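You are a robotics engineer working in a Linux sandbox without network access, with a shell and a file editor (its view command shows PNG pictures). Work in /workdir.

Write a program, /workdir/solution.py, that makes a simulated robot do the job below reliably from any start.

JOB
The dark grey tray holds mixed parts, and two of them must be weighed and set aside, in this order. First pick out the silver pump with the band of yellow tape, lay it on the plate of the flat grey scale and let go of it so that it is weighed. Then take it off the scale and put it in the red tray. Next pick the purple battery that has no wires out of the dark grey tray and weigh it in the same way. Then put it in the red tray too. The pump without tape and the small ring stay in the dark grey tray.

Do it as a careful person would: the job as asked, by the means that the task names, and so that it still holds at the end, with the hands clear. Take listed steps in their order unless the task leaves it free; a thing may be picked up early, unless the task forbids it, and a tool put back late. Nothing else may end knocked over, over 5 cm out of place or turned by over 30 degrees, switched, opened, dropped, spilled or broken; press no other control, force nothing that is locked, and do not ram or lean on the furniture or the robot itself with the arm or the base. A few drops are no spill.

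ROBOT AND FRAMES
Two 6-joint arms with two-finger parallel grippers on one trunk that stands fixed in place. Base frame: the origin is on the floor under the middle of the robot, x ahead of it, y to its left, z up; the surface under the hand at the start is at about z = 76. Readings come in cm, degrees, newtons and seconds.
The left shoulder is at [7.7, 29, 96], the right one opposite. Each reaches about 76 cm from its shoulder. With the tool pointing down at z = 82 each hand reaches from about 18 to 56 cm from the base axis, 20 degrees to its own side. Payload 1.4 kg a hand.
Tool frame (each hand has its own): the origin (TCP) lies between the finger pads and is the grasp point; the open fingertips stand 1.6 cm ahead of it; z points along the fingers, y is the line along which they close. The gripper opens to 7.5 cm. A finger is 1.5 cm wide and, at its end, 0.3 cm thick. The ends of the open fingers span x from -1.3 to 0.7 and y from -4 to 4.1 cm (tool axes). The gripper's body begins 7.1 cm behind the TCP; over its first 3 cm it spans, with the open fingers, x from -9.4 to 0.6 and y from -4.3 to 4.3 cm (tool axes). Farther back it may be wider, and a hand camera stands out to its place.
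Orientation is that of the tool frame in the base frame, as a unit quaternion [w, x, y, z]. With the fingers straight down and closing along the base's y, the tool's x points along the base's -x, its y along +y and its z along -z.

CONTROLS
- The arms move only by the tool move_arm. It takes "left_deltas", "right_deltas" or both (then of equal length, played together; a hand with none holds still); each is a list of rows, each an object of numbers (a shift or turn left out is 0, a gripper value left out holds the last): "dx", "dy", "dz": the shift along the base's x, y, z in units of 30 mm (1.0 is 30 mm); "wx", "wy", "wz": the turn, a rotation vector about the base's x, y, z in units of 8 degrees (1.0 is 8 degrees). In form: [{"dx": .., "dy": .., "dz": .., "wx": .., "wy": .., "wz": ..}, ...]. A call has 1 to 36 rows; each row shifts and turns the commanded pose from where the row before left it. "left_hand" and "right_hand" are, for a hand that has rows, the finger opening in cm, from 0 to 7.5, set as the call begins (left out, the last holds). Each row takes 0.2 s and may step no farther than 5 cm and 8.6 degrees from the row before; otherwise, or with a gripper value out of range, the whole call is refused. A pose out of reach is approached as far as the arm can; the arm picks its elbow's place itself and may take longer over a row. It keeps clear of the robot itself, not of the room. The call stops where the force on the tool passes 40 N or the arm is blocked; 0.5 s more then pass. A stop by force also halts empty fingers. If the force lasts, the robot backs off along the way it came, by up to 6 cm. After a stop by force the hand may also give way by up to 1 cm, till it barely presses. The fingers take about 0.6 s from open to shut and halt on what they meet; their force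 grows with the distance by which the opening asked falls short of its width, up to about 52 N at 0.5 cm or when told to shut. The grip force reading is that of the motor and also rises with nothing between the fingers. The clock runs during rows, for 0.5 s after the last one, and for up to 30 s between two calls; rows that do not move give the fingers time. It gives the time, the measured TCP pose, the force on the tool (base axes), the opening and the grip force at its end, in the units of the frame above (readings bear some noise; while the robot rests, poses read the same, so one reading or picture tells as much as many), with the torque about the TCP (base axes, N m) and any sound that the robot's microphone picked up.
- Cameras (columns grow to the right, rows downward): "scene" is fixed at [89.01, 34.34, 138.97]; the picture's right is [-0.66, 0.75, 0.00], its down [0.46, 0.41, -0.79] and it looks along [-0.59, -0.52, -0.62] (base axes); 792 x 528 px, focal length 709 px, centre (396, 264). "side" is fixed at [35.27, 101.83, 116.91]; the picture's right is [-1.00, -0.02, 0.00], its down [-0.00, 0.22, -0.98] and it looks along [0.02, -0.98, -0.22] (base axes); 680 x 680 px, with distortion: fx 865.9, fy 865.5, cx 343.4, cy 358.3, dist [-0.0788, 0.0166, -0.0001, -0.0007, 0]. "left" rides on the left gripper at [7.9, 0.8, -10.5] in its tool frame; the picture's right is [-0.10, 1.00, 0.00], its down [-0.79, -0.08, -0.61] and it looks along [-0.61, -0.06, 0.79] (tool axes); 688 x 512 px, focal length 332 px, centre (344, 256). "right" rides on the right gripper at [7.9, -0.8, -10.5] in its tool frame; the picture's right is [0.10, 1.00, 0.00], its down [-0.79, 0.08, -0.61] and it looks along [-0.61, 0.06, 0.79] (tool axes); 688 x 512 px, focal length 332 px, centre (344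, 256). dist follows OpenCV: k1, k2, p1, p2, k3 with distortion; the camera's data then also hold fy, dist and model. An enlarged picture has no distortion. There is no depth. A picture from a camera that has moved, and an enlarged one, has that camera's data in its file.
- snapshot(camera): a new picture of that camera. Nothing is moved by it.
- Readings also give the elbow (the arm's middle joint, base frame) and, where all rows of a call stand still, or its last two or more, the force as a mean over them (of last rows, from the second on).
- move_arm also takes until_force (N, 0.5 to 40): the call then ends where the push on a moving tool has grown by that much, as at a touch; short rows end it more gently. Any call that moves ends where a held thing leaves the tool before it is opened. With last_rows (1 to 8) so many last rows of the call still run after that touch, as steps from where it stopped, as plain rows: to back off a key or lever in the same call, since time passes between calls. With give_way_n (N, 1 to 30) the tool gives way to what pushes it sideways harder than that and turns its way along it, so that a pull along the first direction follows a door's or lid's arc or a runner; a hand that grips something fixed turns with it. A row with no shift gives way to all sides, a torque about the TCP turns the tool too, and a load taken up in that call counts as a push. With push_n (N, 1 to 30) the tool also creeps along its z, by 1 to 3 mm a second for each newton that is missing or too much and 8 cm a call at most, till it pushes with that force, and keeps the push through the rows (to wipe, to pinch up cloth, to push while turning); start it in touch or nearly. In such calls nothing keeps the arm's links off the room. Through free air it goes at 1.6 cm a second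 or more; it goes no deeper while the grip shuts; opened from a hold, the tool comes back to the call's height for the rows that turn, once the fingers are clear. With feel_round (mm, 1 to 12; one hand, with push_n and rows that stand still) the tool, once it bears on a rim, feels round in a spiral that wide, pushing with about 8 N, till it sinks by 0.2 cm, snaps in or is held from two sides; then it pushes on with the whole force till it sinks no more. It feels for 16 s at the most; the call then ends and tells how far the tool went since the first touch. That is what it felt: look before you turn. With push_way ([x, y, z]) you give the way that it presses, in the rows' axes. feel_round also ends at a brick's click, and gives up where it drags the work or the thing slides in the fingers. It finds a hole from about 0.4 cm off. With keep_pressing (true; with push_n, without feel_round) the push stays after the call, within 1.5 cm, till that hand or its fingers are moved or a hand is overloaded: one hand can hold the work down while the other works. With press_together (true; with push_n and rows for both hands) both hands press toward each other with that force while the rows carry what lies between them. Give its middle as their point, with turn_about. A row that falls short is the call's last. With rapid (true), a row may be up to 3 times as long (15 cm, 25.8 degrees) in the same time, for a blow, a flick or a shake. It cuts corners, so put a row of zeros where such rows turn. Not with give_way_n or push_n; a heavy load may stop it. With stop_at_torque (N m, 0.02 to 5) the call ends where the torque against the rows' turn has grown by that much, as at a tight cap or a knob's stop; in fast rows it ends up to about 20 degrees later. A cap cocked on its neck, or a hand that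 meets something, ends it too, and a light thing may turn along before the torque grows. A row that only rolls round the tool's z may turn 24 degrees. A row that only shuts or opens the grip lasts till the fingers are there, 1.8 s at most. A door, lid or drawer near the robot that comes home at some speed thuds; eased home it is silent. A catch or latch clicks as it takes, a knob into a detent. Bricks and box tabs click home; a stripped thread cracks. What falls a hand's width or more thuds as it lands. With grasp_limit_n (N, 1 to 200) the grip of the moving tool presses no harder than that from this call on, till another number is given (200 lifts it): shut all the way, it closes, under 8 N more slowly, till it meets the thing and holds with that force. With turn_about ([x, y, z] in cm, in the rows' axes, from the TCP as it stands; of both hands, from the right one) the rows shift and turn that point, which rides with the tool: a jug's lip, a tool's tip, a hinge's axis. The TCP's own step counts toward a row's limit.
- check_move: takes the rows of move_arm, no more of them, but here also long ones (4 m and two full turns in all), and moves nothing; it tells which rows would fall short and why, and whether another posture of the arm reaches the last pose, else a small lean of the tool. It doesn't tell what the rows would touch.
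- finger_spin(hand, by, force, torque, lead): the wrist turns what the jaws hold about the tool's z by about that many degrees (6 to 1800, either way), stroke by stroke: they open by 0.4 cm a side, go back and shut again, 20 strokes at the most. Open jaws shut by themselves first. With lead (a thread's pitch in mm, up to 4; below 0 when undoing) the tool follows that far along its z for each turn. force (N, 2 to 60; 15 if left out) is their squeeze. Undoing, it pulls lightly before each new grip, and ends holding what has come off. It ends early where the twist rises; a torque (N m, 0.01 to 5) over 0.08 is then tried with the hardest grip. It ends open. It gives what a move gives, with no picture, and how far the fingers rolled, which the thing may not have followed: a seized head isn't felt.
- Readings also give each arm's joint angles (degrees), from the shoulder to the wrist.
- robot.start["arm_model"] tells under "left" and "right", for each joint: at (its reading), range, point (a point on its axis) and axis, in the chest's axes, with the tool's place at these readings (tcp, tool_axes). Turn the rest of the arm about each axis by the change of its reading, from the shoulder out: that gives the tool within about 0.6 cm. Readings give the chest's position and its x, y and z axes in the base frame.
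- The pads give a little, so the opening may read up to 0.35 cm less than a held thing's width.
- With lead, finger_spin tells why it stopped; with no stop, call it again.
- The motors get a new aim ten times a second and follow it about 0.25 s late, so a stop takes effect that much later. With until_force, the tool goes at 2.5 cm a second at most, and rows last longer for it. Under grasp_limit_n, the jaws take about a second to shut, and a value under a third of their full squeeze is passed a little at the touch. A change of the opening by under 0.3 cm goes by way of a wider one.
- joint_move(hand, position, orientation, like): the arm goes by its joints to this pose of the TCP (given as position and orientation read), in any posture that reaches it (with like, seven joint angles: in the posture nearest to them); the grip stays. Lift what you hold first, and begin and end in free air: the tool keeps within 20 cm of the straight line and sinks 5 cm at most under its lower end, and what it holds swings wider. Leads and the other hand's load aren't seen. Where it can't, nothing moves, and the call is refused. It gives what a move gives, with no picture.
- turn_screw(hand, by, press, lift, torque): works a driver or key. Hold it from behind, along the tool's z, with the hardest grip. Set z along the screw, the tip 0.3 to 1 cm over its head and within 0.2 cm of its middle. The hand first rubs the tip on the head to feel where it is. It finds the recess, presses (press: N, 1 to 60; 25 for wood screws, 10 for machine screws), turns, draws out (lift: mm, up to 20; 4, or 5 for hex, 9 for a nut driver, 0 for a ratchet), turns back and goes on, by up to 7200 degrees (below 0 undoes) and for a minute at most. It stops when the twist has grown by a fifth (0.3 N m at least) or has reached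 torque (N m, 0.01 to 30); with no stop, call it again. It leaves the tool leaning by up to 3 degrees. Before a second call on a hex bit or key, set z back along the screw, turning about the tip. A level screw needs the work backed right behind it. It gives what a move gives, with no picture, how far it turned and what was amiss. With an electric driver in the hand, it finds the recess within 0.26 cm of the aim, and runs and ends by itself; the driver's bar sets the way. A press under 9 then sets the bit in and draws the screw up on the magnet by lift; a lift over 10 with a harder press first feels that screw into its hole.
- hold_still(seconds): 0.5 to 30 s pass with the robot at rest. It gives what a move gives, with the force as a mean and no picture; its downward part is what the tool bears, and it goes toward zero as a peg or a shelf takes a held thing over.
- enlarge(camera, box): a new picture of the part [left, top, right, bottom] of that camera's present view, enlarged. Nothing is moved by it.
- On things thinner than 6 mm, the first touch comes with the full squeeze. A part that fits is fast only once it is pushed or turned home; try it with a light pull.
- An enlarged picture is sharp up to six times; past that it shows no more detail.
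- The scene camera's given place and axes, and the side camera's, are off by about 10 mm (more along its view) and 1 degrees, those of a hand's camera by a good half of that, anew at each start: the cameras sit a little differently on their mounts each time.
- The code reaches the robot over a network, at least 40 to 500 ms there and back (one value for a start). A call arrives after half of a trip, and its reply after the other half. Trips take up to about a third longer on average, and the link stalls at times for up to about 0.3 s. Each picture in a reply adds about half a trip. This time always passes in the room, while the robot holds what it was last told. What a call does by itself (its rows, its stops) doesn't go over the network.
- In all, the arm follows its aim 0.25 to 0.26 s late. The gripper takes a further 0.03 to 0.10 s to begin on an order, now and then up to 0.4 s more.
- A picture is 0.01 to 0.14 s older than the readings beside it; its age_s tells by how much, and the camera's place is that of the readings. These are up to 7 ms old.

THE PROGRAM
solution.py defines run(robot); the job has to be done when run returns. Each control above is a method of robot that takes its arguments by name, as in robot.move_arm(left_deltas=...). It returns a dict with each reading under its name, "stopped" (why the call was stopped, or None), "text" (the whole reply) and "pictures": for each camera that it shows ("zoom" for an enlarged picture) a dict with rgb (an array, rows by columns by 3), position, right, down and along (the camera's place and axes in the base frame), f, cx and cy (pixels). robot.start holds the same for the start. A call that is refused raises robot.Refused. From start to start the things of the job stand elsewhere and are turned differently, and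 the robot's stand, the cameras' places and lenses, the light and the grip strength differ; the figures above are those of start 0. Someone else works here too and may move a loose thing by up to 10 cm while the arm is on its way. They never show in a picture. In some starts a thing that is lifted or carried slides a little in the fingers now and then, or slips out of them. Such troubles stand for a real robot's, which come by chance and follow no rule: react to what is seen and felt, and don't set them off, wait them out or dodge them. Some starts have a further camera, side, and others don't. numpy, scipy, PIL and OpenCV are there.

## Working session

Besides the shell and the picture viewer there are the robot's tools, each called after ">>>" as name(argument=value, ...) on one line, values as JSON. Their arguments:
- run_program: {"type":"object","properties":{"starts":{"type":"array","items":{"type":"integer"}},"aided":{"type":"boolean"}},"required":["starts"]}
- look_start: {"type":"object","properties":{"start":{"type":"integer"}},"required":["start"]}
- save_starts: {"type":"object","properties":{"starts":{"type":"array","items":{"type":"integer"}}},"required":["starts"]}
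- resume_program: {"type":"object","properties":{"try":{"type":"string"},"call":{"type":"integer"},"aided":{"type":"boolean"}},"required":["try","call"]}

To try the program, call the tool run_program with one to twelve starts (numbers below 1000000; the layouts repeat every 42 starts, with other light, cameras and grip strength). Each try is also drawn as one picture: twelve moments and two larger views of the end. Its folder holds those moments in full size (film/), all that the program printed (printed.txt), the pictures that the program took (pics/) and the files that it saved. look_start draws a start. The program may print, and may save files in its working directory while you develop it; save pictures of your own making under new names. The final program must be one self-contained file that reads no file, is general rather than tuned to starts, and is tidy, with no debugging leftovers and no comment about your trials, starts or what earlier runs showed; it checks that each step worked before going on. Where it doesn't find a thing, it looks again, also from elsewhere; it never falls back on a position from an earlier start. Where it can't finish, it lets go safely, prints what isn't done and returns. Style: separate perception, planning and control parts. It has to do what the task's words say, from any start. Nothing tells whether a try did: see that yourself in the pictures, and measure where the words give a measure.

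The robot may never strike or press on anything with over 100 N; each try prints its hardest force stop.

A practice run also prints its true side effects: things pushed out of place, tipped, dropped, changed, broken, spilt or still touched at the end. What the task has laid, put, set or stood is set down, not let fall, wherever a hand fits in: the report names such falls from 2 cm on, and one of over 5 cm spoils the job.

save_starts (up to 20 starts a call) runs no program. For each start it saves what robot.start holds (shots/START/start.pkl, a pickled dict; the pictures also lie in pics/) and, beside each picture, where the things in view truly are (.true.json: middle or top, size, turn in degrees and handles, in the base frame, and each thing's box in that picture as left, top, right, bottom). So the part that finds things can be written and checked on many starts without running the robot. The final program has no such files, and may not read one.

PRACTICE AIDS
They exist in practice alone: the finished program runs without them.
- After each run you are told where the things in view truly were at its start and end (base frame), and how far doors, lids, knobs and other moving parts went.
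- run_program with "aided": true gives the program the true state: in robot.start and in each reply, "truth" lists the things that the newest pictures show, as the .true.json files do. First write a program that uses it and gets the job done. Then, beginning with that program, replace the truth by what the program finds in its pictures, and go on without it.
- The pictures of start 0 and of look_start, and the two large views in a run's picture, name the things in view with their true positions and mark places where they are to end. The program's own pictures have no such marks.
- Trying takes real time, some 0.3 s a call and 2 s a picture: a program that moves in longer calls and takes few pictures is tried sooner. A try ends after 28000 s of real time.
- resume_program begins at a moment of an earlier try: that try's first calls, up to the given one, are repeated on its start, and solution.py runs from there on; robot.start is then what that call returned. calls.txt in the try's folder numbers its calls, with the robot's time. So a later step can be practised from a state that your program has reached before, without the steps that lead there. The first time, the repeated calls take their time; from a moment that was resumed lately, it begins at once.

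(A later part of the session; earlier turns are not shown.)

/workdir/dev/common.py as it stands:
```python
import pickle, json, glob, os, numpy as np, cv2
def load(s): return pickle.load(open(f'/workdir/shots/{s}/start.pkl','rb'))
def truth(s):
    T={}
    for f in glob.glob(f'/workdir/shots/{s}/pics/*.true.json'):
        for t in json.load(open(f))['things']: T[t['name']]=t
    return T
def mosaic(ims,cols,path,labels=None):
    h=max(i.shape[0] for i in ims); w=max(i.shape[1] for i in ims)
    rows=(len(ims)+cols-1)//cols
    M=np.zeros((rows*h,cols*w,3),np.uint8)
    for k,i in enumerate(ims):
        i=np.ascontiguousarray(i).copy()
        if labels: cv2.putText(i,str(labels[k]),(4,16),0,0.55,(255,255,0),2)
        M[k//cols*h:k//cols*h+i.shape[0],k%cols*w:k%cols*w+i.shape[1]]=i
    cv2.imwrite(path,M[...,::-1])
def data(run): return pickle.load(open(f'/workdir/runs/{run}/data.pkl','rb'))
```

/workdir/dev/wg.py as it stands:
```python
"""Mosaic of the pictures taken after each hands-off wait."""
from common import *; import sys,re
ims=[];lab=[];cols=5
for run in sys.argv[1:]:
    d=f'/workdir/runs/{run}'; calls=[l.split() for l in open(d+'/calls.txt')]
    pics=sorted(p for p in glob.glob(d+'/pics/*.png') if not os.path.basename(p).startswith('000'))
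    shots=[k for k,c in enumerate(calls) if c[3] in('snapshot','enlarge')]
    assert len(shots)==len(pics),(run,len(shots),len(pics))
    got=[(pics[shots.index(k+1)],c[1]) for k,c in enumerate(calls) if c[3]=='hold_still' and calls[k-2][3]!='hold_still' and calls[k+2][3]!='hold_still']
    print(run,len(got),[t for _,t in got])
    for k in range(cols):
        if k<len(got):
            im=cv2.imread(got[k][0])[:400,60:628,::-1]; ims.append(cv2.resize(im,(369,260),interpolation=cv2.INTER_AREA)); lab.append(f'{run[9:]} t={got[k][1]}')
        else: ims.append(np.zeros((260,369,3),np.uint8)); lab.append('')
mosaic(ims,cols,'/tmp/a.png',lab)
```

View /tmp/s1.png

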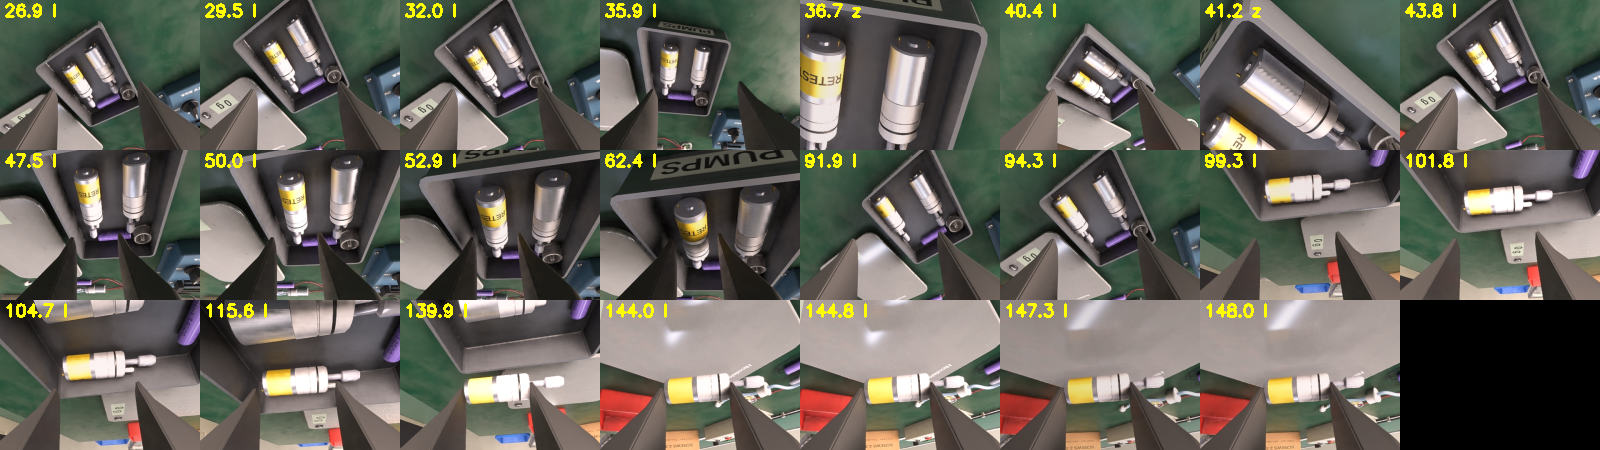

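View /tmp/s2.png

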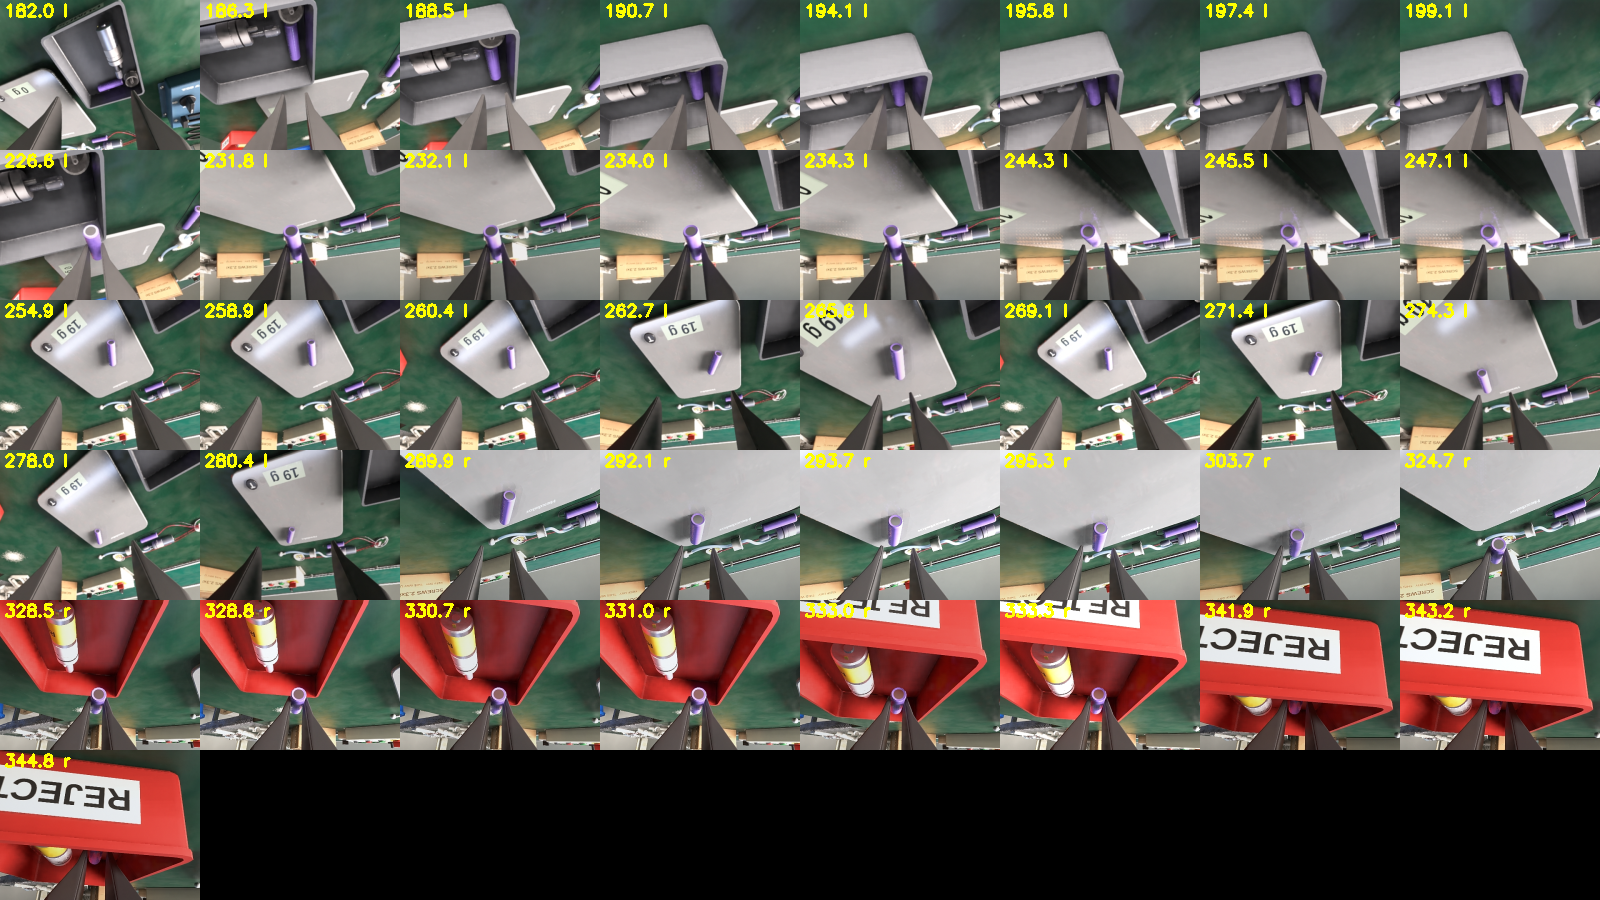

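>>> run_program(starts=[6302,6347,6392,6437,6482,6527,6572,6617,6662,6708,6751,6796])

```text
start 6302: the program ran to its end; ended at 344 s after 282 calls; force stops 0; side effects: none; picture: runs/046_start6302/film.png
truly, at the start (base frame, cm): yellow-taped pump middle [40.0, 14.5, 77.5], turned -4.0 degrees; bench scale pan top [49.8, 0.0, 77.8], turned -90.0 degrees; reject tray middle [28.1, -16.5, 78.0], turned 1.0 degrees; bare battery cell middle [45.4, 16.9, 77.0], turned -89.0 degrees; bench scale tare button middle [39.4, -5.5, 77.9], slid to -0.0 (shut 0.0, open 0.2); bench scale middle [48.0, 0.0, 76.9], turned -90.0 degrees; tester vent valve middle [52.6, 51.3, 80.9], turned to 0.0 degrees (shut 0.0, open 90.0); tester run button middle [52.6, 56.7, 80.2], slid to -0.0 (shut 0.0, open 0.3); pump tray middle [40.0, 17.0, 78.0], turned -90.0 degrees; bare pump middle [39.4, 19.6, 77.5], turned 0.0 degrees; charger power switch middle [52.6, 30.0, 80.5], turned to 0.0 degrees (shut 0.0, open 90.0); charger contact slide middle [59.0, 38.6, 81.4], slid to 1.6 (shut 0.0, open 1.6); laid-out set's intake weight middle [64.9, -10.7, 76.7], turned 90.0 degrees; spare bottle collar middle [45.6, 21.1, 77.1], turned -90.0 degrees; intake tube middle [65.7, -5.7, 76.8]; laid-out set's bottle collar middle [66.7, -0.9, 77.4], turned 143.0 degrees
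truly, at the end (base frame, cm): yellow-taped pump middle [27.2, -16.9, 77.5], turned -89.0 degrees; bench scale pan top [49.8, 0.0, 77.8], turned -90.0 degrees; reject tray middle [28.1, -16.5, 78.0], turned 1.0 degrees; bare battery cell middle [30.5, -12.9, 77.0], turned -74.0 degrees; bare pump middle [39.4, 19.6, 77.5], turned 0.0 degrees; charger power switch middle [52.6, 30.0, 80.5], turned to 0.0 degrees (shut 0.0, open 90.0); spare bottle collar middle [45.6, 21.1, 77.1], turned -90.0 degrees; pump tray middle [40.0, 17.0, 78.0], turned -90.0 degrees; charger contact slide middle [59.0, 38.6, 81.4], slid to 1.6 (shut 0.0, open 1.6); bench scale tare button middle [39.4, -5.5, 77.9], slid to -0.0 (shut 0.0, open 0.2); lowest housing shell middle [58.8, -58.9, 76.9], turned -130.0 degrees
truly, parts that move: bench scale tare button slides from 0 (shut) to 2 (open) mm: -0 at the start, -0 to -0 on the way, -0 at the end; tester vent valve turns from 0 (shut) to 90 (open) degrees: 0 at the start, 0 to 0 on the way, 0 at the end; tester run button slides from 0 (shut) to 3 (open) mm: -0 at the start, -0 to -0 on the way, -0 at the end; charger power switch turns from 0 (shut) to 90 (open) degrees: 0 at the start, 0 to 0 on the way, 0 at the end; charger contact slide slides from 0 (shut) to 16 (open) mm: 16 at the start, 16 to 16 on the way, 16 at the end; tester clamp slide slides from 0 (shut) to 20 (open) mm: 20 at the start, 20 to 20 on the way, 20 at the end

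start 6347: the program ran to its end; ended at 432 s after 320 calls; force stops 0; side effects: none; picture: runs/046_start6347/film.png
truly, at the start (base frame, cm): yellow-taped pump middle [50.0, 9.5, 77.5], turned -4.0 degrees; bench scale pan top [59.8, -5.0, 77.8], turned -90.0 degrees; reject tray middle [56.8, -29.0, 78.0], turned 61.0 degrees; bare battery cell middle [55.4, 11.9, 77.0], turned -89.0 degrees; bench scale tare button middle [49.4, -10.5, 77.9], slid to -0.0 (shut 0.0, open 0.2); bench scale middle [58.0, -5.0, 76.9], turned -90.0 degrees; tester vent valve middle [62.6, 46.3, 80.9], turned to 0.0 degrees (shut 0.0, open 90.0); tester run button middle [62.6, 51.7, 80.2], slid to -0.0 (shut 0.0, open 0.3); pump tray middle [50.0, 12.0, 78.0], turned -90.0 degrees; bare pump middle [49.4, 14.6, 77.5], turned 0.0 degrees
truly, at the end (base frame, cm): yellow-taped pump middle [57.0, -30.2, 77.5], turned -33.0 degrees; bench scale pan top [59.8, -5.0, 77.8], turned -90.0 degrees; reject tray middle [56.8, -29.0, 78.0], turned 61.0 degrees; bare battery cell middle [60.1, -28.1, 77.0], turned -29.0 degrees; bare pump middle [49.4, 14.6, 77.5], turned 0.0 degrees; tester vent valve middle [62.6, 46.3, 80.9], turned to 0.0 degrees (shut 0.0, open 90.0); tester run button middle [62.6, 51.7, 80.2], slid to -0.0 (shut 0.0, open 0.3); pump tray middle [50.0, 12.0, 78.0], turned -90.0 degrees; charger power switch middle [62.6, 25.0, 80.5], turned to 0.0 degrees (shut 0.0, open 90.0); bench scale tare button middle [49.4, -10.5, 77.9], slid to -0.0 (shut 0.0, open 0.2); spare bottle collar middle [55.6, 16.1, 77.1], turned -90.0 degrees
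truly, parts that move: bench scale tare button slides from 0 (shut) to 2 (open) mm: -0 at the start, -0 to -0 on the way, -0 at the end; tester vent valve turns from 0 (shut) to 90 (open) degrees: 0 at the start, 0 to 0 on the way, 0 at the end; tester run button slides from 0 (shut) to 3 (open) mm: -0 at the start, -0 to -0 on the way, -0 at the end; charger power switch turns from 0 (shut) to 90 (open) degrees: 0 at the start, 0 to 0 on the way, 0 at the end; counter zero button slides from 0 (shut) to 3 (open) mm: -0 at the start, -0 to -0 on the way, -0 at the end; red stop button slides from 0 (shut) to 3 (open) mm: -0 at the start, -0 to -0 on the way, -0 at the end; charger contact slide slides from 0 (shut) to 16 (open) mm: 16 at the start, 16 to 16 on the way, 16 at the end; green start button slides from 0 (shut) to 3 (open) mm: -0 at the start, -0 to -0 on the way, -0 at the end
Trying anew with the taped pump: stopped in row 1 (right hand): the held thing left the tool; the commanded pose is now the measured one

start 6392: the program ran to its end; ended at 339 s after 275 calls; force stops 0; side effects: none; picture: runs/046_start6392/film.png
truly, at the start (base frame, cm): yellow-taped pump middle [50.0, 4.5, 77.5], turned -4.0 degrees; bench scale pan top [59.8, -10.0, 77.8], turned -90.0 degrees; reject tray middle [58.2, -38.2, 78.0], turned -85.0 degrees; bare battery cell middle [55.4, 6.9, 77.0], turned -89.0 degrees; bench scale tare button middle [49.4, -15.5, 77.9], slid to -0.0 (shut 0.0, open 0.2); bench scale middle [58.0, -10.0, 76.9], turned -90.0 degrees; tester vent valve middle [62.6, 41.3, 80.9], turned to 0.0 degrees (shut 0.0, open 90.0); tester run button middle [62.6, 46.7, 80.2], slid to -0.0 (shut 0.0, open 0.3); pump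 tray middle [50.0, 7.0, 78.0], turned -90.0 degrees; bare pump middle [49.4, 9.6, 77.5], turned 0.0 degrees; spare bottle collar middle [55.6, 11.1, 77.1], turned -90.0 degrees
truly, at the end (base frame, cm): yellow-taped pump middle [58.4, -37.2, 77.5], turned 4.0 degrees; bench scale pan top [59.8, -10.0, 77.8], turned -90.0 degrees; reject tray middle [58.2, -38.2, 78.0], turned -85.0 degrees; bare battery cell middle [56.2, -41.1, 77.0], turned -177.0 degrees; tester vent valve middle [62.6, 41.3, 80.9], turned to 0.0 degrees (shut 0.0, open 90.0); bench scale tare button middle [49.4, -15.5, 77.9], slid to -0.0 (shut 0.0, open 0.2); bare pump middle [49.4, 9.6, 77.5], turned 0.0 degrees; charger power switch middle [62.6, 20.0, 80.5], turned to 0.0 degrees (shut 0.0, open 90.0)
truly, parts that move: bench scale tare button slides from 0 (shut) to 2 (open) mm: -0 at the start, -0 to -0 on the way, -0 at the end; tester vent valve turns from 0 (shut) to 90 (open) degrees: 0 at the start, 0 to 0 on the way, 0 at the end; tester run button slides from 0 (shut) to 3 (open) mm: -0 at the start, -0 to -0 on the way, -0 at the end; counter zero button slides from 0 (shut) to 3 (open) mm: -0 at the start, -0 to -0 on the way, -0 at the end; red stop button slides from 0 (shut) to 3 (open) mm: -0 at the start, -0 to -0 on the way, -0 at the end; green start button slides from 0 (shut) to 3 (open) mm: -0 at the start, -0 to -0 on the way, -0 at the end; charger power switch turns from 0 (shut) to 90 (open) degrees: 0 at the start, 0 to 0 on the way, 0 at the end; charger contact slide slides from 0 (shut) to 16 (open) mm: 16 at the start, 16 to 16 on the way, 16 at the end

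start 6437: the program ran to its end; ended at 390 s after 281 calls; force stops 0; side effects: none; picture: runs/046_start6437/film.png
truly, at the start (base frame, cm): yellow-taped pump middle [50.0, 9.5, 77.5], turned -4.0 degrees; bench scale pan top [59.8, -5.0, 77.8], turned -90.0 degrees; reject tray middle [38.6, -27.6, 78.0], turned -155.0 degrees; bare battery cell middle [55.4, 11.9, 77.0], turned -89.0 degrees; bench scale tare button middle [49.4, -10.5, 77.9], slid to -0.0 (shut 0.0, open 0.2); bench scale middle [58.0, -5.0, 76.9], turned -90.0 degrees; tester vent valve middle [62.6, 46.3, 80.9], turned to 0.0 degrees (shut 0.0, open 90.0); tester run button middle [62.6, 51.7, 80.2], slid to -0.0 (shut 0.0, open 0.3); pump tray middle [50.0, 12.0, 78.0], turned -90.0 degrees; bare pump middle [49.4, 14.6, 77.5], turned 0.0 degrees
truly, at the end (base frame, cm): yellow-taped pump middle [38.1, -28.4, 77.5], turned -63.0 degrees; bench scale pan top [59.8, -5.0, 77.8], turned -90.0 degrees; reject tray middle [38.6, -27.6, 78.0], turned -155.0 degrees; bare battery cell middle [39.7, -24.5, 77.0], turned 115.0 degrees; bare pump middle [49.4, 14.6, 77.5], turned 0.0 degrees; tester vent valve middle [62.6, 46.3, 80.9], turned to 0.0 degrees (shut 0.0, open 90.0); tester run button middle [62.6, 51.7, 80.2], slid to -0.0 (shut 0.0, open 0.3); pump tray middle [50.0, 12.0, 78.0], turned -90.0 degrees; bench scale tare button middle [49.4, -10.5, 77.9], slid to -0.0 (shut 0.0, open 0.2); charger power switch middle [62.6, 25.0, 80.5], turned to 0.0 degrees (shut 0.0, open 90.0); spare bottle collar middle [55.6, 16.1, 77.1], turned -90.0 degrees
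truly, parts that move: bench scale tare button slides from 0 (shut) to 2 (open) mm: -0 at the start, -0 to -0 on the way, -0 at the end; tester vent valve turns from 0 (shut) to 90 (open) degrees: 0 at the start, 0 to 0 on the way, 0 at the end; tester run button slides from 0 (shut) to 3 (open) mm: -0 at the start, -0 to -0 on the way, -0 at the end; charger power switch turns from 0 (shut) to 90 (open) degrees: 0 at the start, 0 to 0 on the way, 0 at the end; charger contact slide slides from 0 (shut) to 16 (open) mm: 16 at the start, 16 to 16 on the way, 16 at the end

start 6482: the program ran to its end; ended at 413 s after 276 calls; force stops 0; side effects: none; picture: runs/046_start6482/film.png
truly, at the start (base frame, cm): yellow-taped pump middle [40.0, 4.5, 77.5], turned -4.0 degrees; bench scale pan top [49.8, -10.0, 77.8], turned -90.0 degrees; reject tray middle [40.9, -28.9, 78.0], turned -14.0 degrees; bare battery cell middle [45.4, 6.9, 77.0], turned -89.0 degrees; bare pump middle [39.4, 9.6, 77.5], turned 0.0 degrees; pump tray middle [40.0, 7.0, 78.0], turned -90.0 degrees; spare bottle collar middle [45.6, 11.1, 77.1], turned -90.0 degrees; bench scale tare button middle [39.4, -15.5, 77.9], slid to -0.0 (shut 0.0, open 0.2); charger power switch middle [52.6, 20.0, 80.5], turned to 0.0 degrees (shut 0.0, open 90.0); bench scale middle [48.0, -10.0, 76.9], turned -90.0 degrees; charger contact slide middle [59.0, 28.6, 81.4], slid to 1.6 (shut 0.0, open 1.6); tester vent valve middle [52.6, 41.3, 80.9], turned to 0.0 degrees (shut 0.0, open 90.0); black cell lead middle [64.2, 0.6, 76.3]; red cell lead middle [65.6, 4.2, 76.4]; laid-out set's battery cell middle [64.9, -3.5, 76.7], turned 90.0 degrees; black motor lead middle [67.9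, 5.9, 76.9]
truly, at the end (base frame, cm): yellow-taped pump middle [39.9, -28.5, 77.5], turned 75.0 degrees; bench scale pan top [49.8, -10.0, 77.8], turned -90.0 degrees; reject tray middle [40.9, -28.9, 78.0], turned -14.0 degrees; bare battery cell middle [42.8, -31.8, 77.0], turned -104.0 degrees; bench scale tare button middle [39.4, -15.5, 77.9], slid to -0.0 (shut 0.0, open 0.2); charger power switch middle [52.6, 20.0, 80.5], turned to 0.0 degrees (shut 0.0, open 90.0); charger contact slide middle [59.0, 28.6, 81.4], slid to 1.6 (shut 0.0, open 1.6); bare pump middle [39.4, 9.6, 77.5], turned 0.0 degrees; spare bottle collar middle [45.6, 11.1, 77.1], turned -90.0 degrees; pump tray middle [40.0, 7.0, 78.0], turned -90.0 degrees; bench scale middle [48.0, -10.0, 76.9], turned -90.0 degrees
truly, parts that move: bench scale tare button slides from 0 (shut) to 2 (open) mm: -0 at the start, -0 to -0 on the way, -0 at the end; charger power switch turns from 0 (shut) to 90 (open) degrees: 0 at the start, 0 to 0 on the way, 0 at the end; charger contact slide slides from 0 (shut) to 16 (open) mm: 16 at the start, 16 to 16 on the way, 16 at the end; tester vent valve turns from 0 (shut) to 90 (open) degrees: 0 at the start, 0 to 0 on the way, 0 at the end; tester run button slides from 0 (shut) to 3 (open) mm: -0 at the start, -0 to -0 on the way, -0 at the end; tester clamp slide slides from 0 (shut) to 20 (open) mm: 20 at the start, 20 to 20 on the way, 20 at the end

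start 6527: the program ran to its end; ended at 601 s after 357 calls; force stops 0; side effects: none; picture: runs/046_start6527/film.png
truly, at the start (base frame, cm): yellow-taped pump middle [45.0, 4.5, 77.5], turned -4.0 degrees; bench scale pan top [54.8, -10.0, 77.8], turned -90.0 degrees; reject tray middle [43.4, -37.2, 78.0], turned 13.0 degrees; bare battery cell middle [50.4, 6.9, 77.0], turned -89.0 degrees; bench scale tare button middle [44.4, -15.5, 77.9], slid to -0.0 (shut 0.0, open 0.2); bench scale middle [53.0, -10.0, 76.9], turned -90.0 degrees; pump tray middle [45.0, 7.0, 78.0], turned -90.0 degrees; tester vent valve middle [57.6, 41.3, 80.9], turned to 0.0 degrees (shut 0.0, open 90.0); bare pump middle [44.4, 9.6, 77.5], turned 0.0 degrees; tester run button middle [57.6, 46.7, 80.2], slid to -0.0 (shut 0.0, open 0.3); spare bottle collar middle [50.6, 11.1, 77.1], turned -90.0 degrees; charger power switch middle [57.6, 20.0, 80.5], turned to 0.0 degrees (shut 0.0, open 90.0); charger contact slide middle [64.0, 28.6, 81.4], slid to 1.6 (shut 0.0, open 1.6); tester clamp slide middle [65.2, 56.4, 81.9], slid to 2.0 (shut 0.0, open 2.0)
truly, at the end (base frame, cm): yellow-taped pump middle [42.2, -38.0, 77.5], turned -78.0 degrees; bench scale pan top [54.8, -10.0, 77.8], turned -90.0 degrees; reject tray middle [43.4, -37.2, 78.0], turned 13.0 degrees; bare battery cell middle [46.4, -39.2, 77.0], turned 103.0 degrees; tester vent valve middle [57.6, 41.3, 80.9], turned to 0.0 degrees (shut 0.0, open 90.0); tester run button middle [57.6, 46.7, 80.2], slid to -0.0 (shut 0.0, open 0.3); bench scale tare button middle [44.4, -15.5, 77.9], slid to -0.0 (shut 0.0, open 0.2); charger power switch middle [57.6, 20.0, 80.5], turned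 to 0.0 degrees (shut 0.0, open 90.0); bare pump middle [44.4, 9.6, 77.5], turned 0.0 degrees; charger contact slide middle [64.0, 28.6, 81.4], slid to 1.6 (shut 0.0, open 1.6); spare bottle collar middle [50.6, 11.1, 77.1], turned -90.0 degrees; pump tray middle [45.0, 7.0, 78.0], turned -90.0 degrees
truly, parts that move: bench scale tare button slides from 0 (shut) to 2 (open) mm: -0 at the start, -0 to -0 on the way, -0 at the end; tester vent valve turns from 0 (shut) to 90 (open) degrees: 0 at the start, 0 to 0 on the way, 0 at the end; tester run button slides from 0 (shut) to 3 (open) mm: -0 at the start, -0 to -0 on the way, -0 at the end; charger power switch turns from 0 (shut) to 90 (open) degrees: 0 at the start, 0 to 0 on the way, 0 at the end; charger contact slide slides from 0 (shut) to 16 (open) mm: 16 at the start, 16 to 16 on the way, 16 at the end; tester clamp slide slides from 0 (shut) to 20 (open) mm: 20 at the start, 20 to 20 on the way, 20 at the end; red stop button slides from 0 (shut) to 3 (open) mm: -0 at the start, -0 to -0 on the way, -0 at the end
Trying anew with the bare battery: stopped in row 7 (right hand): the held thing left the tool; the commanded pose is now the measured one
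Trying anew with the bare battery: stopped in row 7 (right hand): the held thing left the tool; the commanded pose is now the measured one

start 6572: the program ran to its end; ended at 376 s after 281 calls; force stops 0; side effects: none; picture: runs/046_start6572/film.png
truly, at the start (base frame, cm): yellow-taped pump middle [45.0, 14.5, 77.5], turned -4.0 degrees; bench scale pan top [54.8, 0.0, 77.8], turned -90.0 degrees; reject tray middle [48.6, -27.6, 78.0], turned 30.0 degrees; bare battery cell middle [50.4, 16.9, 77.0], turned -89.0 degrees; bare pump middle [44.4, 19.6, 77.5], turned 0.0 degrees; bench scale tare button middle [44.4, -5.5, 77.9], slid to -0.0 (shut 0.0, open 0.2); pump tray middle [45.0, 17.0, 78.0], turned -90.0 degrees; spare bottle collar middle [50.6, 21.1, 77.1], turned -90.0 degrees; bench scale middle [53.0, 0.0, 76.9], turned -90.0 degrees; charger power switch middle [57.6, 30.0, 80.5], turned to 0.0 degrees (shut 0.0, open 90.0); black cell lead middle [69.2, 10.6, 76.3]; laid-out set's intake weight middle [69.9, -10.7, 76.7], turned 90.0 degrees
truly, at the end (base frame, cm): yellow-taped pump middle [48.0, -28.7, 77.5], turned -60.0 degrees; bench scale pan top [54.8, 0.0, 77.8], turned -90.0 degrees; reject tray middle [48.6, -27.6, 78.0], turned 30.0 degrees; bare battery cell middle [49.8, -24.1, 77.0], turned 121.0 degrees; bare pump middle [44.4, 19.6, 77.5], turned 0.0 degrees; pump tray middle [45.0, 17.0, 78.0], turned -90.0 degrees; charger power switch middle [57.6, 30.0, 80.5], turned to 0.0 degrees (shut 0.0, open 90.0); spare bottle collar middle [50.6, 21.1, 77.1], turned -90.0 degrees; charger contact slide middle [64.0, 38.6, 81.4], slid to 1.6 (shut 0.0, open 1.6); bench scale tare button middle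 [44.4, -5.5, 77.9], slid to -0.0 (shut 0.0, open 0.2)
truly, parts that move: bench scale tare button slides from 0 (shut) to 2 (open) mm: -0 at the start, -0 to -0 on the way, -0 at the end; charger power switch turns from 0 (shut) to 90 (open) degrees: 0 at the start, 0 to 0 on the way, 0 at the end; tester vent valve turns from 0 (shut) to 90 (open) degrees: 0 at the start, 0 to 0 on the way, 0 at the end; charger contact slide slides from 0 (shut) to 16 (open) mm: 16 at the start, 16 to 16 on the way, 16 at the end; counter zero button slides from 0 (shut) to 3 (open) mm: -0 at the start, -0 to -0 on the way, -0 at the end; tester run button slides from 0 (shut) to 3 (open) mm: -0 at the start, -0 to -0 on the way, -0 at the end; red stop button slides from 0 (shut) to 3 (open) mm: -0 at the start, -0 to -0 on the way, -0 at the end

start 6617: the program ran to its end; ended at 460 s after 288 calls; force stops 0; side effects: none; picture: runs/046_start6617/film.png
truly, at the start (base frame, cm): yellow-taped pump middle [45.0, 4.5, 77.5], turned -4.0 degrees; bench scale pan top [54.8, -10.0, 77.8], turned -90.0 degrees; reject tray middle [42.4, -39.0, 78.0], turned 64.0 degrees; bare battery cell middle [50.4, 6.9, 77.0], turned -89.0 degrees; bench scale tare button middle [44.4, -15.5, 77.9], slid to -0.0 (shut 0.0, open 0.2); bench scale middle [53.0, -10.0, 76.9], turned -90.0 degrees; tester vent valve middle [57.6, 41.3, 80.9], turned to 0.0 degrees (shut 0.0, open 90.0); tester run button middle [57.6, 46.7, 80.2], slid to -0.0 (shut 0.0, open 0.3); pump tray middle [45.0, 7.0, 78.0], turned -90.0 degrees; bare pump middle [44.4, 9.6, 77.5], turned 0.0 degrees; charger power switch middle [57.6, 20.0, 80.5], turned to 0.0 degrees (shut 0.0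, open 90.0); charger contact slide middle [64.0, 28.6, 81.4], slid to 1.6 (shut 0.0, open 1.6); tester clamp slide middle [65.2, 56.4, 81.9], slid to 2.0 (shut 0.0, open 2.0); laid-out set's intake weight middle [69.9, -20.8, 76.7], turned 90.0 degrees; spare bottle collar middle [50.6, 11.1, 77.1], turned -90.0 degrees; intake tube middle [70.7, -15.7, 76.8]
truly, at the end (base frame, cm): yellow-taped pump middle [42.3, -40.5, 77.5], turned -27.0 degrees; bench scale pan top [54.8, -10.0, 77.8], turned -90.0 degrees; reject tray middle [42.4, -39.0, 78.0], turned 64.0 degrees; bare battery cell middle [45.7, -38.1, 77.0], turned 153.0 degrees; tester vent valve middle [57.6, 41.3, 80.9], turned to 0.0 degrees (shut 0.0, open 90.0); tester run button middle [57.6, 46.7, 80.2], slid to -0.0 (shut 0.0, open 0.3); bench scale tare button middle [44.4, -15.5, 77.9], slid to -0.0 (shut 0.0, open 0.2); bare pump middle [44.4, 9.6, 77.5], turned 0.0 degrees; charger power switch middle [57.6, 20.0, 80.5], turned to 0.0 degrees (shut 0.0, open 90.0); charger contact slide middle [64.0, 28.6, 81.4], slid to 1.6 (shut 0.0, open 1.6); spare bottle collar middle [50.6, 11.1, 77.1], turned -90.0 degrees; pump tray middle [45.0, 7.0, 78.0], turned -90.0 degrees; tester clamp slide middle [65.2, 56.4, 81.9], slid to 2.0 (shut 0.0, open 2.0)
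truly, parts that move: bench scale tare button slides from 0 (shut) to 2 (open) mm: -0 at the start, -0 to -0 on the way, -0 at the end; tester vent valve turns from 0 (shut) to 90 (open) degrees: 0 at the start, 0 to 0 on the way, 0 at the end; tester run button slides from 0 (shut) to 3 (open) mm: -0 at the start, -0 to -0 on the way, -0 at the end; charger power switch turns from 0 (shut) to 90 (open) degrees: 0 at the start, 0 to 0 on the way, 0 at the end; charger contact slide slides from 0 (shut) to 16 (open) mm: 16 at the start, 16 to 16 on the way, 16 at the end; tester clamp slide slides from 0 (shut) to 20 (open) mm: 20 at the start, 20 to 20 on the way, 20 at the end; red stop button slides from 0 (shut) to 3 (open) mm: -0 at the start, -0 to -0 on the way, -0 at the end; counter zero button slides from 0 (shut) to 3 (open) mm: -0 at the start, -0 to -0 on the way, -0 at the end

start 6662: the program ran to its end; ended at 443 s after 332 calls; force stops 0; side effects: none; picture: runs/046_start6662/film.png
truly, at the start (base frame, cm): yellow-taped pump middle [50.0, 4.5, 77.5], turned -4.0 degrees; bench scale pan top [59.8, -10.0, 77.8], turned -90.0 degrees; reject tray middle [37.3, -33.6, 78.0], turned -117.0 degrees; bare battery cell middle [55.4, 6.9, 77.0], turned -89.0 degrees; bench scale tare button middle [49.4, -15.5, 77.9], slid to -0.0 (shut 0.0, open 0.2); bench scale middle [58.0, -10.0, 76.9], turned -90.0 degrees; tester vent valve middle [62.6, 41.3, 80.9], turned to 0.0 degrees (shut 0.0, open 90.0); pump tray middle [50.0, 7.0, 78.0], turned -90.0 degrees; tester run button middle [62.6, 46.7, 80.2], slid to -0.0 (shut 0.0, open 0.3); bare pump middle [49.4, 9.6, 77.5], turned 0.0 degrees; spare bottle collar middle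 [55.6, 11.1, 77.1], turned -90.0 degrees
truly, at the end (base frame, cm): yellow-taped pump middle [37.3, -34.9, 77.5], turned -28.0 degrees; bench scale pan top [59.8, -10.0, 77.8], turned -90.0 degrees; reject tray middle [37.3, -33.6, 78.0], turned -117.0 degrees; bare battery cell middle [40.2, -32.7, 77.0], turned 152.0 degrees; tester vent valve middle [62.6, 41.3, 80.9], turned to 0.0 degrees (shut 0.0, open 90.0); bench scale tare button middle [49.4, -15.5, 77.9], slid to -0.0 (shut 0.0, open 0.2); tester run button middle [62.6, 46.7, 80.2], slid to -0.0 (shut 0.0, open 0.3); bare pump middle [49.4, 9.5, 77.5], turned 0.0 degrees; charger power switch middle [62.6, 20.0, 80.5], turned to 0.0 degrees (shut 0.0, open 90.0)
truly, parts that move: bench scale tare button slides from 0 (shut) to 2 (open) mm: -0 at the start, -0 to -0 on the way, -0 at the end; tester vent valve turns from 0 (shut) to 90 (open) degrees: 0 at the start, 0 to 0 on the way, 0 at the end; tester run button slides from 0 (shut) to 3 (open) mm: -0 at the start, -0 to -0 on the way, -0 at the end; charger power switch turns from 0 (shut) to 90 (open) degrees: 0 at the start, 0 to 0 on the way, 0 at the end; charger contact slide slides from 0 (shut) to 16 (open) mm: 16 at the start, 16 to 16 on the way, 16 at the end
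Trying anew with the bare battery: stopped in row 7 (left hand): the held thing left the tool; the commanded pose is now the measured one

start 6708: the program ran to its end; ended at 378 s after 282 calls; force stops 0; side effects: none; picture: runs/046_start6708/film.png
truly, at the start (base frame, cm): yellow-taped pump middle [50.0, 14.5, 77.5], turned -4.0 degrees; bench scale pan top [59.8, 0.0, 77.8], turned -90.0 degrees; reject tray middle [55.6, -24.6, 78.0], turned 83.0 degrees; bare battery cell middle [55.4, 16.9, 77.0], turned -89.0 degrees; bench scale tare button middle [49.4, -5.5, 77.9], slid to -0.0 (shut 0.0, open 0.2); bench scale middle [58.0, 0.0, 76.9], turned -90.0 degrees; bare pump middle [49.4, 19.6, 77.5], turned 0.0 degrees; tester vent valve middle [62.6, 51.3, 80.9], turned to 0.0 degrees (shut 0.0, open 90.0); tester run button middle [62.6, 56.7, 80.2], slid to -0.0 (shut 0.0, open 0.3); pump tray middle [50.0, 17.0, 78.0], turned -90.0 degrees; charger power switch middle [62.6, 30.0, 80.5], turned to 0.0 degrees (shut 0.0, open 90.0); spare bottle collar middle [55.6, 21.1, 77.1], turned -90.0 degrees
truly, at the end (base frame, cm): yellow-taped pump middle [56.3, -26.0, 77.5], turned -9.0 degrees; bench scale pan top [59.8, 0.0, 77.8], turned -90.0 degrees; reject tray middle [55.6, -24.6, 78.0], turned 83.0 degrees; bare battery cell middle [58.2, -22.5, 77.0], turned 173.0 degrees; bare pump middle [49.4, 19.6, 77.5], turned 0.0 degrees; pump tray middle [50.0, 17.0, 78.0], turned -90.0 degrees; spare bottle collar middle [55.6, 21.1, 77.1], turned -90.0 degrees; charger power switch middle [62.6, 30.0, 80.5], turned to 0.0 degrees (shut 0.0, open 90.0); charger contact slide middle [69.0, 38.6, 81.4], slid to 1.6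 (shut 0.0, open 1.6)
truly, parts that move: bench scale tare button slides from 0 (shut) to 2 (open) mm: -0 at the start, -0 to -0 on the way, -0 at the end; tester vent valve turns from 0 (shut) to 90 (open) degrees: 0 at the start, 0 to 0 on the way, 0 at the end; tester run button slides from 0 (shut) to 3 (open) mm: -0 at the start, -0 to -0 on the way, -0 at the end; charger power switch turns from 0 (shut) to 90 (open) degrees: 0 at the start, 0 to 0 on the way, 0 at the end; charger contact slide slides from 0 (shut) to 16 (open) mm: 16 at the start, 16 to 16 on the way, 16 at the end; red stop button slides from 0 (shut) to 3 (open) mm: -0 at the start, -0 to -0 on the way, -0 at the end; counter zero button slides from 0 (shut) to 3 (open) mm: -0 at the start, -0 to -0 on the way, -0 at the end; green start button slides from 0 (shut) to 3 (open) mm: -0 at the start, -0 to -0 on the way, -0 at the end

start 6751: the program ran to its end; ended at 355 s after 274 calls; force stops 0; side effects: none; picture: runs/046_start6751/film.png
truly, at the start (base frame, cm): yellow-taped pump middle [45.0, 9.5, 77.5], turned -4.0 degrees; bench scale pan top [54.8, -5.0, 77.8], turned -90.0 degrees; reject tray middle [40.8, -34.0, 78.0], turned -37.0 degrees; bare battery cell middle [50.4, 11.9, 77.0], turned -89.0 degrees; bench scale tare button middle [44.4, -10.5, 77.9], slid to -0.0 (shut 0.0, open 0.2); bench scale middle [53.0, -5.0, 76.9], turned -90.0 degrees; tester vent valve middle [57.6, 46.3, 80.9], turned to 0.0 degrees (shut 0.0, open 90.0); pump tray middle [45.0, 12.0, 78.0], turned -90.0 degrees; tester run button middle [57.6, 51.7, 80.2], slid to -0.0 (shut 0.0, open 0.3); bare pump middle [44.4, 14.6, 77.5], turned 0.0 degrees; charger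 power switch middle [57.6, 25.0, 80.5], turned to 0.0 degrees (shut 0.0, open 90.0); spare bottle collar middle [50.6, 16.1, 77.1], turned -90.0 degrees; charger contact slide middle [64.0, 33.6, 81.4], slid to 1.6 (shut 0.0, open 1.6)
truly, at the end (base frame, cm): yellow-taped pump middle [40.3, -32.9, 77.5], turned 53.0 degrees; bench scale pan top [54.8, -5.0, 77.8], turned -90.0 degrees; reject tray middle [40.8, -34.0, 78.0], turned -37.0 degrees; bare battery cell middle [41.5, -37.5, 77.0], turned -127.0 degrees; tester vent valve middle [57.6, 46.3, 80.9], turned to 0.0 degrees (shut 0.0, open 90.0); bare pump middle [44.4, 14.6, 77.5], turned 0.0 degrees; tester run button middle [57.6, 51.7, 80.2], slid to -0.0 (shut 0.0, open 0.3); charger power switch middle [57.6, 25.0, 80.5], turned to 0.0 degrees (shut 0.0, open 90.0); pump tray middle [45.0, 12.0, 78.0], turned -90.0 degrees; spare bottle collar middle [50.6, 16.1, 77.1], turned -90.0 degrees; bench scale tare button middle [44.4, -10.5, 77.9], slid to -0.0 (shut 0.0, open 0.2); charger contact slide middle [64.0, 33.6, 81.4], slid to 1.6 (shut 0.0, open 1.6)
truly, parts that move: bench scale tare button slides from 0 (shut) to 2 (open) mm: -0 at the start, -0 to -0 on the way, -0 at the end; tester vent valve turns from 0 (shut) to 90 (open) degrees: 0 at the start, 0 to 0 on the way, 0 at the end; tester run button slides from 0 (shut) to 3 (open) mm: -0 at the start, -0 to -0 on the way, -0 at the end; charger power switch turns from 0 (shut) to 90 (open) degrees: 0 at the start, 0 to 0 on the way, 0 at the end; charger contact slide slides from 0 (shut) to 16 (open) mm: 16 at the start, 16 to 16 on the way, 16 at the end

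start 6796: the program ran to its end; ended at 452 s after 322 calls; force stops 0; side effects: none; picture: runs/046_start6796/film.png
truly, at the start (base frame, cm): yellow-taped pump middle [45.0, 9.5, 77.5], turned -4.0 degrees; bench scale pan top [54.8, -5.0, 77.8], turned -90.0 degrees; reject tray middle [40.8, -28.6, 78.0], turned 162.0 degrees; bare battery cell middle [50.4, 11.9, 77.0], turned -89.0 degrees; bench scale tare button middle [44.4, -10.5, 77.9], slid to -0.0 (shut 0.0, open 0.2); bench scale middle [53.0, -5.0, 76.9], turned -90.0 degrees; pump tray middle [45.0, 12.0, 78.0], turned -90.0 degrees; tester vent valve middle [57.6, 46.3, 80.9], turned to 0.0 degrees (shut 0.0, open 90.0); bare pump middle [44.4, 14.6, 77.5], turned 0.0 degrees; tester run button middle [57.6, 51.7, 80.2], slid to -0.0 (shut 0.0, open 0.3); charger power switch middle [57.6, 25.0, 80.5], turned to 0.0 degrees (shut 0.0, open 90.0); spare bottle collar middle [50.6, 16.1, 77.1], turned -90.0 degrees; charger contact slide middle [64.0, 33.6, 81.4], slid to 1.6 (shut 0.0, open 1.6)
truly, at the end (base frame, cm): yellow-taped pump middle [40.0, -27.7, 77.5], turned 72.0 degrees; bench scale pan top [54.8, -5.0, 77.8], turned -90.0 degrees; reject tray middle [40.8, -28.6, 78.0], turned 162.0 degrees; bare battery cell middle [43.6, -27.3, 77.0], turned 72.0 degrees; tester vent valve middle [57.6, 46.3, 80.9], turned to 0.0 degrees (shut 0.0, open 90.0); bare pump middle [44.4, 14.6, 77.5], turned 0.0 degrees; tester run button middle [57.6, 51.7, 80.2], slid to -0.0 (shut 0.0, open 0.3); charger power switch middle [57.6, 25.0, 80.5], turned to 0.0 degrees (shut 0.0, open 90.0); pump tray middle [45.0, 12.0, 78.0], turned -90.0 degrees; spare bottle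 collar middle [50.6, 16.1, 77.1], turned -90.0 degrees; bench scale tare button middle [44.4, -10.5, 77.9], slid to -0.0 (shut 0.0, open 0.2); charger contact slide middle [64.0, 33.6, 81.4], slid to 1.6 (shut 0.0, open 1.6)
truly, parts that move: bench scale tare button slides from 0 (shut) to 2 (open) mm: -0 at the start, -0 to -0 on the way, -0 at the end; tester vent valve turns from 0 (shut) to 90 (open) degrees: 0 at the start, 0 to 0 on the way, 0 at the end; tester run button slides from 0 (shut) to 3 (open) mm: -0 at the start, -0 to -0 on the way, -0 at the end; charger power switch turns from 0 (shut) to 90 (open) degrees: 0 at the start, 0 to 0 on the way, 0 at the end; charger contact slide slides from 0 (shut) to 16 (open) mm: 16 at the start, 16 to 16 on the way, 16 at the end
Trying anew with the bare battery: stopped in row 7 (left hand): the held thing left the tool; the commanded pose is now the measured one
```

```bash
cd /workdir/dev; python3 wg.py 046_start6302 046_start6347 046_start6392 046_start6437 046_start6482 046_start6527; cp /tmp/a.png /tmp/w1.png; python3 wg.py 046_start6572 046_start6617 046_start6662 046_start6708 046_start6751 046_start6796; cp /tmp/a.png /tmp/w2.png; cd ..; for d in runs/04[356]_start*; do echo "$d: $(cat $d/printed.txt | cut -c1-110 | tr '\n' '|')"; done
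```

```text
046_start6302 5 ['94.2', '176.4', '250.1', '329.8', '334.8']
046_start6347 5 ['111.7', '247.6', '336.1', '414.9', '420.8']
046_start6392 5 ['106.1', '173.3', '256.2', '322.9', '328.1']
046_start6437 5 ['119.1', '199.3', '287.2', '373.3', '378.9']
046_start6482 5 ['122.6', '204.7', '303.9', '396.8', '402.9']
046_start6527 5 ['130.0', '228.8', '479.7', '581.0', '587.8']
046_start6572 5 ['115.8', '196.5', '271.7', '360.2', '365.6']
046_start6617 5 ['149.6', '240.0', '338.8', '440.9', '447.7']
046_start6662 5 ['118.9', '191.8', '339.5', '426.4', '431.8']
046_start6708 5 ['118.4', '197.3', '276.9', '361.2', '366.9']
046_start6751 5 ['96.4', '175.4', '253.8', '339.3', '344.4']
046_start6796 5 ['110.0', '214.1', '351.7', '434.5', '440.6']
runs/043_start3025: 
runs/043_start3070: Trying anew with the taped pump: it is not where it was|
runs/043_start3115: Trying anew with the bare battery: stopped in row 9 (left hand): the held thing left the tool; the commanded p|
runs/043_start3160: 
runs/043_start3205: 
runs/043_start3250: 
runs/043_start3295: Trying anew with the taped pump: stopped in row 6 (right hand): the held thing left the tool; the commanded po|
runs/043_start3340: 
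runs/043_start3385: 
runs/043_start3430: 
runs/043_start3476: Trying anew with the taped pump: it is not where it was|
runs/043_start3513: 
runs/045_start5040: 
runs/045_start5085: 
runs/045_start5130: Trying anew with the bare battery: it is not where it was|
runs/045_start5175: Trying anew with the bare battery: it is not where it was|
runs/045_start5220: Trying anew with the taped pump: it is not where it was|
runs/045_start5265: 
runs/045_start5310: 
runs/045_start5355: 
runs/045_start5400: 
runs/045_start5447: 
runs/045_start5493: Trying anew with the bare battery: it is not where it was|Trying anew with the bare battery: it is not where it was|
runs/045_start5538: Trying anew with the taped pump: stopped in row 7 (left hand): the held thing left the tool; the commanded pos|
runs/046_start6302: 
runs/046_start6347: Trying anew with the taped pump: stopped in row 1 (right hand): the held thing left the tool; the commanded po|
runs/046_start6392: 
runs/046_start6437: 
runs/046_start6482: 
runs/046_start6527: Trying anew with the bare battery: stopped in row 7 (right hand): the held thing left the tool; the commanded |Trying anew with the bare battery: stopped in row 7 (right hand): the held thing left the tool; the commanded |
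runs/046_start6572: 
runs/046_start6617: 
runs/046_start6662: Trying anew with the bare battery: stopped in row 7 (left hand): the held thing left the tool; the commanded p|
runs/046_start6708: 
runs/046_start6751: 
runs/046_start6796: Trying anew with the bare battery: stopped in row 7 (left hand): the held thing left the tool; the commanded p|
```

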